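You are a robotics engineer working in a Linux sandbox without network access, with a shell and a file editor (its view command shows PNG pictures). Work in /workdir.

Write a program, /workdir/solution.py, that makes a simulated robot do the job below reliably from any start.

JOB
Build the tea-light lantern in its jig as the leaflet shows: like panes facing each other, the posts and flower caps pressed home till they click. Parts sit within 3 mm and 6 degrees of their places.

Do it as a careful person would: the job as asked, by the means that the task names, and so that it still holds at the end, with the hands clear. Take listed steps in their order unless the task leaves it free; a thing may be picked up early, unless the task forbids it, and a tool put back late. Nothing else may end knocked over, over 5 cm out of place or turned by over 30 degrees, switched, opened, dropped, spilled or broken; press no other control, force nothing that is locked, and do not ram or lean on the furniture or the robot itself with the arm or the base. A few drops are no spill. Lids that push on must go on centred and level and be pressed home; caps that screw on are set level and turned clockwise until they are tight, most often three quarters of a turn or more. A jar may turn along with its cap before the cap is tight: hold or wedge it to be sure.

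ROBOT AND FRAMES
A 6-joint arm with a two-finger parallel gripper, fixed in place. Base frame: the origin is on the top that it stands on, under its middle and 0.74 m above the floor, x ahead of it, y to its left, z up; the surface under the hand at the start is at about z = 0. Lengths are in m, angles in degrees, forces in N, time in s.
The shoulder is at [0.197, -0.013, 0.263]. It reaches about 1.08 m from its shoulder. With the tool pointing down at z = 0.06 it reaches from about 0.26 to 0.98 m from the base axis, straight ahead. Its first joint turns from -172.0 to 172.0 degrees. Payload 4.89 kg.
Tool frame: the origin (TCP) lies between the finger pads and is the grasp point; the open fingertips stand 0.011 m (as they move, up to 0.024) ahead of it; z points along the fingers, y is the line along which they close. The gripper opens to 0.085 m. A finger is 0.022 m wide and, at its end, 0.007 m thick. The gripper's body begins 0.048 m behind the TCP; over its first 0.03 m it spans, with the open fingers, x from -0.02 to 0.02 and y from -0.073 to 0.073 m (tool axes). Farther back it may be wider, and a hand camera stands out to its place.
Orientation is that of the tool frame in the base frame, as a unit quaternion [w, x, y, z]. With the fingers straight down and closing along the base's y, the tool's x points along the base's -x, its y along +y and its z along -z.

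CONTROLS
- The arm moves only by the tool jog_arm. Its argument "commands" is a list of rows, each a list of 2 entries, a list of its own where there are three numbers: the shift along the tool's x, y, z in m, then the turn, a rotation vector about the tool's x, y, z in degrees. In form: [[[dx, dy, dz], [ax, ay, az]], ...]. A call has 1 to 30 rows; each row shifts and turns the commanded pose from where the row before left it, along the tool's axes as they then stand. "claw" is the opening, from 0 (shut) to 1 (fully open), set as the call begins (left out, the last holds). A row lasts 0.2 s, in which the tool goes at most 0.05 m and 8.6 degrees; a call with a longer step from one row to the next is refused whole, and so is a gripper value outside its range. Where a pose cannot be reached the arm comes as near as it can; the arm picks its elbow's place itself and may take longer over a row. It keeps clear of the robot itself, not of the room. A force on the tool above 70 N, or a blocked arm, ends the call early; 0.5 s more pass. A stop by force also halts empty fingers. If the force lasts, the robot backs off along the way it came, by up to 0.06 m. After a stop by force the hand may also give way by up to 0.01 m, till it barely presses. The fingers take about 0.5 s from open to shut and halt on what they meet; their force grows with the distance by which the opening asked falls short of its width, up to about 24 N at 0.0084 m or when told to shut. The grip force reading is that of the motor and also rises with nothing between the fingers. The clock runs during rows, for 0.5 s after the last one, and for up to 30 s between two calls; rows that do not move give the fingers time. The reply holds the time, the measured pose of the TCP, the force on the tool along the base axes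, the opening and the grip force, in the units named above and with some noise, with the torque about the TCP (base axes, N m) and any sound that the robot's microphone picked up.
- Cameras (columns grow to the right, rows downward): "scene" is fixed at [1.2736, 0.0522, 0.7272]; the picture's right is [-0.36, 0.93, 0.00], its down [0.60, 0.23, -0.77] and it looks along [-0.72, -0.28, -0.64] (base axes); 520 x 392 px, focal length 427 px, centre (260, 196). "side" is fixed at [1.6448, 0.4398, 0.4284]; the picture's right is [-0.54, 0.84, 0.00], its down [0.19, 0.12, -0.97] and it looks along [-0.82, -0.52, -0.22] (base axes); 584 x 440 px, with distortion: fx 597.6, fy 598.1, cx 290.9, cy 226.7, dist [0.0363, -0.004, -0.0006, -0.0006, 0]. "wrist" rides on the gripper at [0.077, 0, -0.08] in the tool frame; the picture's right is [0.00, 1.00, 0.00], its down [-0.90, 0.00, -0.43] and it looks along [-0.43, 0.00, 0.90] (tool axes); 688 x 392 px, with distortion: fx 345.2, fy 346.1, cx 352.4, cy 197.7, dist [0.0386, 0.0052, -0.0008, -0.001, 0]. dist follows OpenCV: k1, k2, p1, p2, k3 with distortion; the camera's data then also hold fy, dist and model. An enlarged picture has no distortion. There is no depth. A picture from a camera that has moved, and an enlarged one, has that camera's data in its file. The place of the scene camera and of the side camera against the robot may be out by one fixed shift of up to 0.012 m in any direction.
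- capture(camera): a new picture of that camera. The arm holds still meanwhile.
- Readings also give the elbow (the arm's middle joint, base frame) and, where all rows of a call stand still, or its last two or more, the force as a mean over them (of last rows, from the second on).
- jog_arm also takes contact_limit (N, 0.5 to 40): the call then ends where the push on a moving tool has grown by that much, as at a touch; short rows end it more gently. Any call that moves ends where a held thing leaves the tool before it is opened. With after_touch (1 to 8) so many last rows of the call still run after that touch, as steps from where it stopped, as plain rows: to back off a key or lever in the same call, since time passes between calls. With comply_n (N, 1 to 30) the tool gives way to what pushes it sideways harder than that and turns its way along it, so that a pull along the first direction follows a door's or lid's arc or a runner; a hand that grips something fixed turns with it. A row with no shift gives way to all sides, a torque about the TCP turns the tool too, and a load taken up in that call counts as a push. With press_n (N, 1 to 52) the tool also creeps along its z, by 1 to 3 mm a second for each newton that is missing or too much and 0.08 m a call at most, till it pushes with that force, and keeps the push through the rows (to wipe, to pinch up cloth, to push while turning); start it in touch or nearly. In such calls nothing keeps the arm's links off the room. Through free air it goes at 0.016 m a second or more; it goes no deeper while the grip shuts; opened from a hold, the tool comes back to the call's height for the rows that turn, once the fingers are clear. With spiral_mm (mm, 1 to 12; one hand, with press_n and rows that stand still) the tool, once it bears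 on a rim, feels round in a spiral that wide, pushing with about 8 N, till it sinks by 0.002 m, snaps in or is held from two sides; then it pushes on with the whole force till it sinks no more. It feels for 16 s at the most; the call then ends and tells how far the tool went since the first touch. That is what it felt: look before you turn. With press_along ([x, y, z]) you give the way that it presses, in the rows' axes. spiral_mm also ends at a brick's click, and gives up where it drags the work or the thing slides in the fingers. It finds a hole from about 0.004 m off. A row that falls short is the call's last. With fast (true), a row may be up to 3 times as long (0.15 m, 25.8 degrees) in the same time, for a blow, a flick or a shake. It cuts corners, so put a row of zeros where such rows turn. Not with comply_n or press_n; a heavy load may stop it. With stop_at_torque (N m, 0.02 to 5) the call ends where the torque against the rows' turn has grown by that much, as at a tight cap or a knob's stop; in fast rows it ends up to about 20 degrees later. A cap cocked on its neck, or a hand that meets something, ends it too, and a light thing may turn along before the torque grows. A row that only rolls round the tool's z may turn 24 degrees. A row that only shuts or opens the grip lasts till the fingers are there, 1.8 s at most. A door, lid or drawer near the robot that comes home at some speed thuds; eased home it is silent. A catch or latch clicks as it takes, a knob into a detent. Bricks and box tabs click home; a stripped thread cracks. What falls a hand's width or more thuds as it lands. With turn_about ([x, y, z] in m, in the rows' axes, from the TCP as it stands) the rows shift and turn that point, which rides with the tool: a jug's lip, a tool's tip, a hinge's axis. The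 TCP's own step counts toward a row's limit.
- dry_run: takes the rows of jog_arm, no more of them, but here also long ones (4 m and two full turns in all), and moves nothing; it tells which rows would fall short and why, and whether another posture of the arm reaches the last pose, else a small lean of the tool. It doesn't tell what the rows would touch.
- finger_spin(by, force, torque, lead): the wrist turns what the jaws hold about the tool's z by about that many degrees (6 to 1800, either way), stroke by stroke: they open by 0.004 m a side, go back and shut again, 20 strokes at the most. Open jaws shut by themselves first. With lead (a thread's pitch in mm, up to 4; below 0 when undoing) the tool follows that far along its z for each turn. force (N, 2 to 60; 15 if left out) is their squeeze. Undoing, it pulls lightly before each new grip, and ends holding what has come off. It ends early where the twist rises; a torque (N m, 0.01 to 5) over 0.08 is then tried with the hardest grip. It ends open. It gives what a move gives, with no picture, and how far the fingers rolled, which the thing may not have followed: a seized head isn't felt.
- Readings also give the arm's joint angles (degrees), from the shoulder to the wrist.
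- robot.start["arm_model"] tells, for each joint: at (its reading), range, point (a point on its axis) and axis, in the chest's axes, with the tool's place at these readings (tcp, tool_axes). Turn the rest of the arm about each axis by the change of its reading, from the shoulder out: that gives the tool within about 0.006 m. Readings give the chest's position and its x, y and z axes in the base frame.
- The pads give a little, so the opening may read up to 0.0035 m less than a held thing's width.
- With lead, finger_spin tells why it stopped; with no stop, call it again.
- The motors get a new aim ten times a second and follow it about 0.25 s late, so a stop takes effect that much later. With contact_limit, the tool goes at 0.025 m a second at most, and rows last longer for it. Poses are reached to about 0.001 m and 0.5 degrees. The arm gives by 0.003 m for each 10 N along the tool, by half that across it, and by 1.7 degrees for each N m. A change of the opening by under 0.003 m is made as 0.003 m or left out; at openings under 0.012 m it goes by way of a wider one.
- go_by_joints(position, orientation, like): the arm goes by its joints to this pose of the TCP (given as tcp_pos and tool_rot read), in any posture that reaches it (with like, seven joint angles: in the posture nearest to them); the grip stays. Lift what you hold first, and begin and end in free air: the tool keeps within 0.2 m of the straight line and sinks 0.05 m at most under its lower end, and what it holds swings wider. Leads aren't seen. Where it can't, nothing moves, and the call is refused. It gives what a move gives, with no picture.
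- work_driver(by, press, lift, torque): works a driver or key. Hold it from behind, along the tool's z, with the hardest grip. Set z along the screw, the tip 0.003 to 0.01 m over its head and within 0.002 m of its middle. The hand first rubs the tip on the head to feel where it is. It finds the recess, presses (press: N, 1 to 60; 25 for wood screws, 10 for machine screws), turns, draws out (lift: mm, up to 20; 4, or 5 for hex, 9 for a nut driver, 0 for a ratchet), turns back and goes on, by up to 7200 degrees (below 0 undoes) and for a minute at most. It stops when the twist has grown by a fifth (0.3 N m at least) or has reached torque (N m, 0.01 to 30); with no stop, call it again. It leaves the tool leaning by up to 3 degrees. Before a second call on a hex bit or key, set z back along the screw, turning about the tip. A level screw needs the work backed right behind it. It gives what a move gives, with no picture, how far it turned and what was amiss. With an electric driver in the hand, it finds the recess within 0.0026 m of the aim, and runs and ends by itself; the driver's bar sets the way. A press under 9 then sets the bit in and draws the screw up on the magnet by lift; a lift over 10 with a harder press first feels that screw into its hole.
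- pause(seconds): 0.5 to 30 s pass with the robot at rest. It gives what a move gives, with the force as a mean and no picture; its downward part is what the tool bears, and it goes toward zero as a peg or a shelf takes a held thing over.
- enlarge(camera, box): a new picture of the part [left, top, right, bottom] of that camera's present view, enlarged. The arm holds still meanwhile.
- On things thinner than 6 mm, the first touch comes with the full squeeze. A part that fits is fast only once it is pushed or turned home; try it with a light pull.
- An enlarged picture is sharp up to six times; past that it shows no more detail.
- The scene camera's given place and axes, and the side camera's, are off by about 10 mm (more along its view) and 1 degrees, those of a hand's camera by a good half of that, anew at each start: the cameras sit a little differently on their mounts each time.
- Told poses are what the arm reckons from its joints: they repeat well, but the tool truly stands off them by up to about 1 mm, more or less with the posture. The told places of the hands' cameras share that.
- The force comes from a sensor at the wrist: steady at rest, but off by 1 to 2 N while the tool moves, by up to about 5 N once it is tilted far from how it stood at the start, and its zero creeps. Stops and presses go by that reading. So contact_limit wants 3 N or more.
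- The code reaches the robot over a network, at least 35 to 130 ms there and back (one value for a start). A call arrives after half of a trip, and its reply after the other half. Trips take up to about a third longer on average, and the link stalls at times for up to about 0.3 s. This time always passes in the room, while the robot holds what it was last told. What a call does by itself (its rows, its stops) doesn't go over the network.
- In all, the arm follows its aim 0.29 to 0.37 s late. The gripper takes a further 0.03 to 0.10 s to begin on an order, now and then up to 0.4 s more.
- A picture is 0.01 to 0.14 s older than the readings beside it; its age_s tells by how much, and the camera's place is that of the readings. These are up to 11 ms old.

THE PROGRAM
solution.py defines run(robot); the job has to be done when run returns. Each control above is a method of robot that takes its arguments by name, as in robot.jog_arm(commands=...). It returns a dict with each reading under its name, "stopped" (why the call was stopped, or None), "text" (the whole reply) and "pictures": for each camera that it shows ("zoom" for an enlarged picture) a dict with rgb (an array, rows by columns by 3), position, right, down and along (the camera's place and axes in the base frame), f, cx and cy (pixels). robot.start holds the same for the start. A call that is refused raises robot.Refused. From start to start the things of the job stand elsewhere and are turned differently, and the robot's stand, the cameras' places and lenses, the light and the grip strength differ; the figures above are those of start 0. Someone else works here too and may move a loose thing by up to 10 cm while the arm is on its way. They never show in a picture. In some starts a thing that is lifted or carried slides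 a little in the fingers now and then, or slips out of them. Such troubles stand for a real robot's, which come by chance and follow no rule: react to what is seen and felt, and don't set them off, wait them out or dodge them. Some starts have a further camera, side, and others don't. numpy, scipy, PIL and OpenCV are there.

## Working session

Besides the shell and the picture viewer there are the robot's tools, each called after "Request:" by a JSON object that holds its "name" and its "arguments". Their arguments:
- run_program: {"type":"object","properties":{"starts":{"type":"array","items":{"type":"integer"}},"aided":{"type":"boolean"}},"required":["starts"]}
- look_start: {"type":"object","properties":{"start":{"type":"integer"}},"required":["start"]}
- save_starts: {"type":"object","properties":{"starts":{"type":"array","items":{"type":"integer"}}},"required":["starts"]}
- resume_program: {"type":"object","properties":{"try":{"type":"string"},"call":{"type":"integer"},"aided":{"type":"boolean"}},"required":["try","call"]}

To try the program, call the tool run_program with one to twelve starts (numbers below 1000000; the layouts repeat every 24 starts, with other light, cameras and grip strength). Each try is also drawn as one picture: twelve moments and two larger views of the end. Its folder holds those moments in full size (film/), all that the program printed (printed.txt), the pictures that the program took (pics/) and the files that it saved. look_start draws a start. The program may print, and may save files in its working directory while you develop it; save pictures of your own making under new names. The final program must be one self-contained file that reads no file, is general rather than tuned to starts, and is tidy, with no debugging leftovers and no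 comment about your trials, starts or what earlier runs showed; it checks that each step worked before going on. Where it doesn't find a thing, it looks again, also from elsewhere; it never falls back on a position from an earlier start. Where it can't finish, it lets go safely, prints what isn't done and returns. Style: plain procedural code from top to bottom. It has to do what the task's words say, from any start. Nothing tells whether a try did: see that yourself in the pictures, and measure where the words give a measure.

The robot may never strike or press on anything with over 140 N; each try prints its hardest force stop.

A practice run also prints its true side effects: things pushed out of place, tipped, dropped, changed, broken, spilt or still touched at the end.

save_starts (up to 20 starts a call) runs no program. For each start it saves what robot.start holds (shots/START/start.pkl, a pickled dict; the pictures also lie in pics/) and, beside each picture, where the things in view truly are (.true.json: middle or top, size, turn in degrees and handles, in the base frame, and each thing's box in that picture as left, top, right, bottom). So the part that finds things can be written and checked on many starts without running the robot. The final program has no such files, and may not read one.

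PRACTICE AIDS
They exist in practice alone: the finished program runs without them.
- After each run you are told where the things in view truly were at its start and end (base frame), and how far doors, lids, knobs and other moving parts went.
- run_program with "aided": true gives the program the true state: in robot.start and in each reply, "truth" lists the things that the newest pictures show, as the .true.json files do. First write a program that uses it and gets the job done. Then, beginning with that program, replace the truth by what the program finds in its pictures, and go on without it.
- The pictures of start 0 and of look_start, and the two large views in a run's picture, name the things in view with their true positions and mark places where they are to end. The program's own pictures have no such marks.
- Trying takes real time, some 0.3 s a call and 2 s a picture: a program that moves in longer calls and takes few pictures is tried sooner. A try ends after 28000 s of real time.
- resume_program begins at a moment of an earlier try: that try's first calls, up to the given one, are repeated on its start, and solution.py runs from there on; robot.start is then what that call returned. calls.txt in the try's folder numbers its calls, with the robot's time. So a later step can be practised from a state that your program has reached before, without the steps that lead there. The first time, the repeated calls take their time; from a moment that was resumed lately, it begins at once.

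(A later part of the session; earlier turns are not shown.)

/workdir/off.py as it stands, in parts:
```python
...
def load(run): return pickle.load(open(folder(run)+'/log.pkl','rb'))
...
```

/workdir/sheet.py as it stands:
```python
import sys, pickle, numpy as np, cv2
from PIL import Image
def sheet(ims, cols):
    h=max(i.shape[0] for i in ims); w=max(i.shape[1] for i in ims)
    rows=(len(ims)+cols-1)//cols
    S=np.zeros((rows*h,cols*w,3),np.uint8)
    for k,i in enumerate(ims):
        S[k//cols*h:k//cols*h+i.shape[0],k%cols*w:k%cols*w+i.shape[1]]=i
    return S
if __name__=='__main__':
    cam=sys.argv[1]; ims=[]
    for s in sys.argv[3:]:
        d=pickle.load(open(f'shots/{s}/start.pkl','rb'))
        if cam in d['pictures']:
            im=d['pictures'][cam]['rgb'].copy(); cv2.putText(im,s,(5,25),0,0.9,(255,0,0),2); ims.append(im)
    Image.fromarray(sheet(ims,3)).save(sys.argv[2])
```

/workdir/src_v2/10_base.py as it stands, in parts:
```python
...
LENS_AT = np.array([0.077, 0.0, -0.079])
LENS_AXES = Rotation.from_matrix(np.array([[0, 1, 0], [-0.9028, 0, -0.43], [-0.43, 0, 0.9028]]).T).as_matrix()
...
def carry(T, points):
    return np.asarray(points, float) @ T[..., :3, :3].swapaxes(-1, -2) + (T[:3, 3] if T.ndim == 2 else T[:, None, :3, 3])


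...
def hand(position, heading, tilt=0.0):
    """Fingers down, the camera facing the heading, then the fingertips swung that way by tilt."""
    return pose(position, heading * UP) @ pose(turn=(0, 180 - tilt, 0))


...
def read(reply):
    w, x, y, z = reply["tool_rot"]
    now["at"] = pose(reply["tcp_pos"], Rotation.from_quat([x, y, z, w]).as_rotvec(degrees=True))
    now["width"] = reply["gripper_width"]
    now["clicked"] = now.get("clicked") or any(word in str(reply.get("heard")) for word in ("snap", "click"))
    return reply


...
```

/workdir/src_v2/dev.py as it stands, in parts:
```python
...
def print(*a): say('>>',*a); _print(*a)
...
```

```bash
cd /workdir && cat mk.sh ed.py rep.py sim.py x_drop2.py st.py t28.py; ls; ls runs 2>/dev/null | tail -5
```

```text
cd /workdir; cat src/[0-9]*.py src/dev.py > solution.py; python3 -m py_compile solution.py
import glob
def rep(a,b,count=1):
    hits=[f for f in sorted(glob.glob('/workdir/src/*.py')) if a in open(f).read()]
    if len(hits)>1: hits=[h for h in hits if "dev" not in h]
    assert len(hits)==1,(a[:60],hits)
    s=open(hits[0]).read(); assert count==0 or s.count(a)==count,(a[:60],s.count(a)); open(hits[0],'w').write(s.replace(a,b))
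def redef(name,new):
    import re
    for f in sorted(glob.glob('/workdir/src/[0-9]*.py')):
        s=open(f).read(); m=re.search(r'^def '+name+r'\(.*?(?=^\S|\Z)',s,re.S|re.M)
        if m:
            tail=m.group(0)[len(m.group(0).rstrip('\n')):]
            open(f,'w').write(s[:m.start()]+(new.strip('\n')+tail if new.strip() else '')+s[m.end():]); return
    raise KeyError(name)
"""compact report of runs: anomalies only"""
import sys,re,glob
for d in sorted(glob.glob(f'/workdir/runs/{int(sys.argv[1]):03d}_start*'),key=lambda d:int(d.split('start')[1])):
    if len(sys.argv)>2 and d.split('start')[1] not in sys.argv[2:]: continue
    print('==',d.split('/')[-1]); kind=''; drop=0
    try: lines=open(d+'/out.txt').read().split('\n')
    except FileNotFoundError: continue
    for l in lines:
        m=re.match(r'\s*\d+ (cup|tea light|post|pane|roof frame|cap) ?(\w*)$',l)
        if m: kind=m.group(1)[:4]; continue
        show='>>' in l or 'Error' in l or ('!' in l and 'snap' not in l and 'sank' not in l) or 'DROP' in l or 'spiral' in l or drop>0 or 'NOTE' in l
        drop=2 if 'DROP' in l else drop-1
        m=re.search(r'#\d+ (pick|measure_load|check|measure_lantern) (\[.*?\]) (\[.*?\]) ([\d.]+)(?:.*true-est (\[.*?\]) t(\d+))?',l)
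        if m:
            p,r,s=eval(m.group(2)),eval(m.group(3)),float(m.group(4)); t=eval(m.group(5)) if m.group(5) else [0,0,0]
            mx=lambda a:max(map(abs,a))
            if m.group(1)=='pick': show|=s<.55 or mx(t)>2.2 or mx(p)>4
            if m.group(1)=='measure_load': show|=s<.55 or mx(t[:2])>2.2 or abs(t[2])>3.5 or mx(p)>2.5 or mx(r)>1.3
            if m.group(1)=='check': show|=s<.35 or mx(p)>1.6
            if m.group(1)=='measure_lantern': show|=mx(p)>1.2 or s<.25
        m=re.search(r'#\d+ look \w+ +([\d.]+)',l)
        if m: show|=float(m.group(1))<.66
        m=re.search(r'set_in touch \w+ (\[.*?\])',l)
        if m and kind!='post': show|=eval(m.group(1))[2]>3.5
        if re.search(r'press_home (28|36)',l): show=True
        if show: print(kind,re.sub(r' +',' ',l.replace(', ',','))[:170])
"""offline planner test: kinematics only"""
import sys,pickle,numpy as np,time
from off import *
import off
G=globals()
exec(''.join(open(f).read() for f in sorted(glob.glob('/workdir/src/[0-9]*.py'))))
np.set_printoptions(suppress=True,precision=3)
def layouts():
    try: return pickle.load(open('layouts.pkl','rb'))
    except FileNotFoundError: pass
    import tab; out={}
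    for s in range(24):
        d=pickle.load(open(f'shots/{s}/start.pkl','rb')); TT=tab.truth(s); known.clear(); now['scene']=view_of(d['pictures']['scene']); waiting.update({kind: SLOTS.get(kind, np.zeros((1, 3))) for kind in PARTS})
        guess('foot'); [guess(n) for n in wanted()]; sh=[]
        for n,tn in [('cup','brass cup'),('tea light','pink tea light'),('post','corner post'),('pane','pane'),('roof frame','roof frame'),('cap','flower cap')]:
            L=[t for t in TT if tn in t['name']]; c=np.mean([t['centre'] for t in L],0)*[1,1,0]
            if n in known and n!='pane': sh.append(c-known[n][:3,3])
            known[n]=pose(c,L[0]['yaw']*UP) if n=='pane' else pose(c,turn_of(known[n]))
        for n in('foot','leaflet'): known[n]=shifted(known[n],np.median(sh,0))
        out[s]=(dict(known),{k:v for k,v in d.items() if k!='pictures'})
    pickle.dump(out,open('layouts.pkl','wb')); return out
LL=layouts()
class Robot:
    class Refused(Exception): pass
    def __init__(s,d): s.start=d; w,x,y,z=d['tool_rot']; s.T=pose(d['tcp_pos'],Rotation.from_quat([x,y,z,w]).as_rotvec(degrees=True)); s.w=.085; s.t=0; s.worst={}
    def jog_arm(s,commands,claw=None,contact_limit=None,press_n=None,**k):
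        for sh,tu in commands:
            assert np.linalg.norm(sh)<=.05 and np.linalg.norm(tu)<=8.6
            s.T=s.T@pose(sh,tu); s.t+=.2 if not contact_limit else max(.2,np.linalg.norm(sh)/.025)
            p=posture(s.T); b=obstacles(); r=room(s.T,hand_balls(s.w),b)
            if 'foot' in known and 'leaflet' in known: s.worst['wall']=min(s.worst.get('wall',9),r[2:4].min())
            s.worst['smin']=min(s.worst.get('smin',9),p[2]); s.worst['smax']=max(s.worst.get('smax',0),p[2]); s.worst['roll']=max(s.worst.get('roll',0),abs(p[1]))
        s.t+=.6
        if claw is not None: s.w=max(claw*.0852,now['part']['width'] if claw==0 else 0)
        q=Rotation.from_matrix(s.T[:3,:3]).as_quat()
        return dict(tcp_pos=s.T[:3,3],tool_rot=[q[3],*q[:3]],gripper_width=s.w,stopped='touch' if contact_limit==4 else None,heard='snap' if press_n else None)
def snap(*a,**k): return {}
def guess(name): known[name]=TRUE[name]; return True
def measure(model,T,*a,**k): return T,1.0
def fit(views,model,T,*a,**k): return T,1.0,np.eye(4)
def visible(*a): return 1.0
def search(view,look,period,near,radius):
    f=sys._getframe(1).f_locals; return TRUE[f['other']],0.9*(f['other']==f['name'])
def colour_at(slot): return 'orange' if slot[0]*slot[1]>0 else 'blue'
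_install=install
def install(part): now['part']=part; _install(part)
_choose=choose_grip
def choose_grip(part):
    n,T,g=_choose(part); TILTS.append(round(np.degrees(np.arcsin(g[0,2])))); return n,T,g
_way_to=way_to
def way_to(goal,balls):
    try: return _way_to(goal,balls)
    except Trouble:
        start,boxes=now['aim'],obstacles(); print('  start',start[:3,3],start[:3,2],np.round(posture(start)[:3],2),'goal',goal[:3,3],goal[:3,2],np.round(posture(goal)[:3],2))
        ends = [(T, room(T, balls, boxes), (carry(T, balls[:, :3])[:, 2] - balls[:, 3]).min()) for T in (start, goal)]
        for height in np.arange(.17,.4,.08):
            A, B = (within_reach(raised(T, max(0, height - lowest))) for T, _, lowest in ends); way = line(start, A) + arc(A, B, 0) + line(B, goal)
            M=np.array([room(T, balls, boxes) - np.minimum(0.025, np.minimum(*(free + 0.2 * gap(T, end) for end, free, _ in ends))) + 0.003 for T in way])
            print('   h',round(height,2),len(way),[(int(b),int(M[:,b].argmin()),round(float(M[:,b].min()),3)) for b in np.flatnonzero(M.min(0)<0)])
        raise
if __name__=='__main__':
    for s in map(int,sys.argv[1:]):
        TRUE,d=LL[s%24]; TRUE=dict(TRUE); TILTS=[]; r=Robot(d); t0=time.time(); sys.stdout.write(f'{s} ')
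        run(r); print('   ',round(r.t),'s',{k:round(float(v),3) for k,v in r.worst.items()},TILTS,round(time.time()-t0))

def run2(robot):
    for table in (now, known, seen_in, waiting, built): table.clear()
    now.update(robot=robot, load=None, mount=np.eye(4)); read(robot.start); now["aim"] = now["at"]
    waiting.update({kind: SLOTS.get(kind, np.zeros((1, 3))) for kind in PARTS})
    survey(); rng=np.random.default_rng(int(abs(robot.start['tcp_pos'][0])*1e4)); old=[]
    for k in (11,2,6,12,3,8,0,13,1,7,14,4,9,10):
        part=dict(STEPS[k]); kind=now['kind']=part['kind']; now['seat']=part['seat']
        try:
            n=pick(part); source=now['source']@now['load'][1]; waiting[kind]=np.delete(waiting[kind],n,0)
            seat,=easiest(ways_in(*now['load'])); goal=raised(known['foot']@seat@inverse(now['load'][1]),part['entry']+.05)
            way=way_to(goal,hand_balls(now['width'],now['load'])); way=[T for T in way if T[2,3]>max(U[2,3] for U in way)-.03]
            way=way[:max(1,int(len(way)*rng.uniform(0,1)))]; way.append(within_reach(way[-1]@pose(turn=rng.normal(size=3)*9)))
            move(*way,rest=2); now['load']=None; move(rest=1,opening=part['width']+.01); robot.pause(seconds=2); lost=now['at'].copy()
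            views=[]; target=np.r_[lost[:2,3]+rng.normal(size=2)*.05,.02]
            for i in range(3):
                go_and_look(target,.42,views); views.append(snap())
            tr=robot.capture(camera='scene').get('truth')+robot.capture(camera='wrist').get('truth')
            name=(part.get('colour','')+' '+kind).strip().replace('roof frame','roof')
            L=[t for t in tr if name in t['name'] and 'stand' not in t['name']]
            others=[known[kind]@pose(s) for s in waiting[kind]]
            L=[t for t in L if all(np.hypot(*(t['centre'][:2]-o[:2,3]))>.008 for o in others) and all(np.linalg.norm(np.subtract(t['centre'],c))>.006 for c in old)]
            if not L: say('XX',kind,'not in sight'); continue
            t=min(L,key=lambda t:np.linalg.norm(t['centre'][:2]-lost[:2,3])); near=[]
            for i in range(3):
                go_and_look(np.array(t['centre']),.25,near); near.append(snap(t['centre']+grid([-1,1],[-1,1],[0])*(.07 if kind in('pane','post','roof frame') else .025)))
            LOG.append(dict(tag='stray',c=None,k=k,far=views,near=near,true=t,old=list(old),lost=lost,source=source,target=target,mount=now['mount'],at=now['at'],known=dict(known),waiting=dict(waiting),built=[])); old.append(t['centre'])
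            say('XX',kind,round(np.hypot(*(t['centre'][:2]-lost[:2,3]))*1000),t['centre'][2],t['tilt'])
        except Trouble as t:
            say('XX',kind,t); back_off(); continue
    LOG[:]=[e for e in LOG if e['tag']=='stray']
    for e in LOG:
        for v in e['far']+e['near']: v.pop('maps',None)
_run=run2
from off import *
def strays(*runs):
    out=[]
    for r in runs:
        for d in sorted(glob.glob(f'/workdir/runs/{r:03d}_start*')):
            for i,e in enumerate(pickle.load(open(d+'/log.pkl','rb'))):
                if e['tag']=='stray': e['id']=f"{r}s{d.split('start')[1]}:{i}"; e['part']=STEPS[e['k']]; out.append(e)
    return out
def crop(v,c,r,size=(232,232)):
    p=project(v,np.array(c)); w=r*v['f']/np.linalg.norm(lens(v)[:3,3]-c); M=np.array([[size[0]/2/w,0,size[0]/2-p[0]*size[0]/2/w],[0,size[0]/2/w,size[1]/2-p[1]*size[0]/2/w]])
    return cv2.warpAffine(v['rgb'],M,size,flags=cv2.INTER_LINEAR)
if __name__=='__main__':
    ims=[]
    for e in strays(25):
        if e['part']['kind'].split()[0] not in sys.argv[1:]: continue
        use(e); t=e['true']; im=crop(e['near'][0],t['centre'],.1 if e['part']['kind'] in('pane','post','roof frame') else .04)
        cv2.putText(im,f"{e['id']} z{t['centre'][2]*1000:.0f} t{t['tilt']}",(3,14),0,.5,(255,255,0),2); ims.append(im)
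    show(ims,6)
from st import *
import time
_pip=parts_in_place
def parts_in_place(): return _pip()+OLD
import off
def setup(e):
    global OLD
    use(e); part=e['part']; kind=part['kind']
    OLD=[(kind,pose(np.subtract(c,middle_of(part)))@np.diag([1,1,1,1.])) for c in e['old'] if np.linalg.norm(np.subtract(c,e['true']['centre']))>.04]
    off.parts_in_place=parts_in_place
    return part,None
def err(part,T,t):
    c=carry(T,middle_of(part) if part['kind']!='roof frame' else .0105*UP); return np.linalg.norm(c-t['centre'])*1000, np.degrees(np.arccos(np.clip(T[2,2],-1,1)))
if __name__=='__main__':
  res={}
  for e in strays(25):
    if e['part']['kind'].split()[0] not in sys.argv[1:]: continue
    part,taken=setup(e); t=e['true']; out=f"{e['id']:8}{part['kind'][:4]:5} t{t['tilt']:<3}"; bad=False
    for which in('far','near'):
        V=e[which]; t0=time.time(); near=e['target'] if which=='far' else np.array(t['centre'])
        s,F=best_stray(part,V,near); d,tl=err(part,F,t); dt=min(abs(tl-t['tilt']),abs(180-tl-t['tilt']) if part['kind']=='pane' else 999)
        out+=f" off{np.hypot(*(near-t['centre'])[:2])*100:.0f} | {s:.2f} d{d:4.1f} t{tl:3.0f}"; ok=d<(15 if which=='far' else 1.8) and (which=='far' or dt<5); bad|=not ok or s<.35; res.setdefault((part['kind'],which),[]).append((ok,s)); e[which+'T']=F
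        for v in V: v.pop('maps',None)
    if bad: print(out,f'{time.time()-t0:.0f}s',flush=True)
  for k,r in res.items(): r=np.array(r); print(k,int(r[:,0].sum()),'of',len(r),'scores',np.percentile(r[r[:,0]>0,1],[0,20,50]).round(2))
__pycache__
e1.py
e10.py
e11.py
e2.py
e3.py
e4.py
e5.py
e6.py
e7.py
e8.py
e9.py
ed.py
exp.py
k10.pkl
last.sh
lay.py
layouts.pkl
lib0.py
m6_cam.npy
m6_tcp.npy
mk.sh
off.py
pics
pole2.pkl
rep.py
roof2.json
runs
sh.py
sheet.py
shots
sim.py
solution.py
src
src_v0
src_v1
src_v2
st.py
start0
t1.py
t10.py
t11.py
t12.py
t13.py
t14.py
t15.py
t16.py
t17.py
t18.py
t19.py
t2.py
t20.py
t21.py
t22.py
t23.py
t24.py
t25.py
t26.py
t27.py
t28.py
t29.py
t3.py
t30.py
t4.py
t5.py
t6.py
t7.py
t8.py
t9.py
tab.py
vis0.py
x_drop.py
x_drop2.py
025_start1
025_start2
025_start4
025_start5
025_start7
```

```bash
cd /workdir && cat t30.py && cp -r src src_v3 && python3 - <<'E'
import json,glob
d=json.load(open(glob.glob('shots/0/pics/*scene*.true.json')[0]))
L=d if isinstance(d,list) else d.get('things',d)
for t in L:
    print({k:v for k,v in t.items() if k in('name','size')},end=' ')
E
```

```text
from t28 import *
ims=[]
for e in strays(25):
    if e['part']['kind']!='pane': continue
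    part,_=setup(e); V=e['near']; s,F=best_stray(part,V,np.array(e['true']['centre'])); col=part['outline'][0,15:]
    def shade(T,z):
        P=carry(T,grid(np.linspace(-.012,.012,9),[0],.048+z+np.linspace(-.004,.004,3)))
        return np.mean([cv2.remap(v['rgb'],np.float32(project(v,P)[None]),None,1)[0]@col for v in V])
    d=shade(F,.008)-shade(F,-.016)-(shade(F,-.008)-shade(F,.016))
    if d<0: F=F@pose((0,0,.096),(0,180,0))
    v=max(V,key=lambda v:abs(lens(v)[:3,2]@F[:3,1])); P=carry(F,grid(np.linspace(.1,-.004,156),[0],np.linspace(-.05,.05,150))[:,::-1])
    im=cv2.remap(v['rgb'],np.float32(project(v,P).reshape(156,150,2)),None,cv2.INTER_CUBIC); cv2.putText(im,f"{e['id']} {abs(d):.0f} {s:.2f}",(2,12),0,.4,(255,255,255),1); ims.append(im)
    for v in V: v.pop('maps',None)
show(ims,8)
{'name': 'brass cup', 'size': [0.045, 0.045, 0.011]} {'name': 'pink tea light', 'size': [0.038, 0.038, 0.016]} {'name': 'orange pane', 'size': [0.085, 0.003, 0.096]} {'name': 'blue pane', 'size': [0.085, 0.003, 0.096]} {'name': 'orange pane', 'size': [0.085, 0.003, 0.096]} {'name': 'blue pane', 'size': [0.085, 0.003, 0.096]} {'name': 'roof frame', 'size': [0.132, 0.132, 0.021]} {'name': 'corner post', 'size': [0.018, 0.018, 0.119]} {'name': 'corner post', 'size': [0.018, 0.018, 0.119]} {'name': 'corner post', 'size': [0.018, 0.018, 0.119]} {'name': 'corner post', 'size': [0.018, 0.018, 0.119]} {'name': 'flower cap', 'size': [0.032, 0.032, 0.006]} {'name': 'flower cap', 'size': [0.032, 0.032, 0.006]} {'name': 'flower cap', 'size': [0.032, 0.032, 0.006]} {'name': 'flower cap', 'size': [0.032, 0.032, 0.006]} {'name': 'pane stand', 'size': [0.23, 0.104, 0.026]} 
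```

```bash
cd /workdir && cat off.py | head -40; python3 - <<'E'
exec(open('/workdir/src/10_base.py').read())
for t in (-45,0,45): T=hand((0,0,0),0,t); print(t,carry(T,LENS_AT).round(3),T[:3,2].round(2),(T[:3,:3]@LENS_AXES[:,2]).round(2))
E
```

```text
import glob,sys,pickle
exec(''.join(open(f).read() for f in sorted(glob.glob('/workdir/src/[0-9]*.py'))))
from sheet import sheet
from PIL import Image
def folder(run):
    r,_,s=str(run).partition('s'); return glob.glob(f'/workdir/runs/{int(r):03d}_start{s or chr(42)}')[0]
def load(run): return pickle.load(open(folder(run)+'/log.pkl','rb'))
def ps(T): return f"{(T[:3,3]*1000).round(2).tolist()} {turn_of(T).round(2).tolist()}"
def use(e):
    now['mount']=e['mount']; now['at']=now['aim']=e['at']; known.clear(); known.update(e['known']); waiting.update(e['waiting']); built[:]=e['built']; return e['c']
def draw(v,T,E,k=1,col=(0,255,0),im=None):
    if im is None: im=cv2.resize(v['rgb'],None,fx=k,fy=k,interpolation=cv2.INTER_CUBIC)
    if E.shape[1]>12: E=placed(T,E); P=E[:,:3]; P=P[(np.sum(E[:,9:12]*(lens(v)[:3,3]-P),1)>=0)&((np.sum(E[:,12:15]*(lens(v)[:3,3]-P),1)>=0)|(E.shape[1]==15))]
    else: P=carry(T,E)
    for x,y in (project(v,P)+.5)*k-.5:
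        if abs(x)<1e4 and abs(y)<1e4: cv2.circle(im,(int(round(x*16)),int(round(y*16))),14,col,-1,cv2.LINE_AA,4)
    return im
def show(ims,cols=2,w=1400):
    S=sheet(ims,cols)
    if S.shape[1]>w: S=cv2.resize(S,None,fx=w/S.shape[1],fy=w/S.shape[1],interpolation=cv2.INTER_AREA)
    Image.fromarray(S).save('/workdir/pics/a.png')
def dims(V,make,p0,T,free='xyc',reaches=(.002,.001,.0007)):
    p=np.array(p0,float); ax=['xyzabc'.index(c) for c in free]
    for reach in reaches:
        F=[find_edges(v,lens(v),placed(T,make(*p)),reach) for v in V]
        def mv(x):
            c=np.zeros(6); c[ax]=x[:len(ax)]; return T@pose(c[:3]/1000,c[3:]),p+x[len(ax):]/1000
        def f(x):
            M,q=mv(x); E=make(*q)
            return np.concatenate([np.sum((project(v,carry(M,E[r,:3]))-px)*a,1)/sc*1000 for v,(r,px,a,sc,_) in zip(V,F)]+[.01*x])
        r=least_squares(f,np.zeros(len(ax)+len(p)),loss='cauchy',f_scale=.2); T,p=mv(r.x)
    return T,(p*1000).round(2),np.mean(abs(r.fun)<.3).round(2)
def pic(e,tag=''):
    v=use(e); im=draw(v,e['found'],e['model']) if 'found' in e else v['rgb'].copy()
    cv2.putText(im,f"{tag} {e['tag']}",(5,20),0,0.6,(255,0,0),2); return im
if __name__=='__main__':
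    ims=[]; cols=int(sys.argv[1])
    for a in sys.argv[2:]:
        if ':' in a: r,a=a.split(':'); L=load(r)
        ims.append(pic(L[int(a)],f'{r}:{a}'))
-45 [0.001 0.    0.11 ] [-0.71  0.   -0.71] [-0.33  0.   -0.94]
0 [-0.077  0.     0.079] [ 0.  0. -1.] [ 0.43  0.   -0.9 ]
45 [-0.11   0.     0.001] [ 0.71  0.   -0.71] [ 0.94  0.   -0.33]
```

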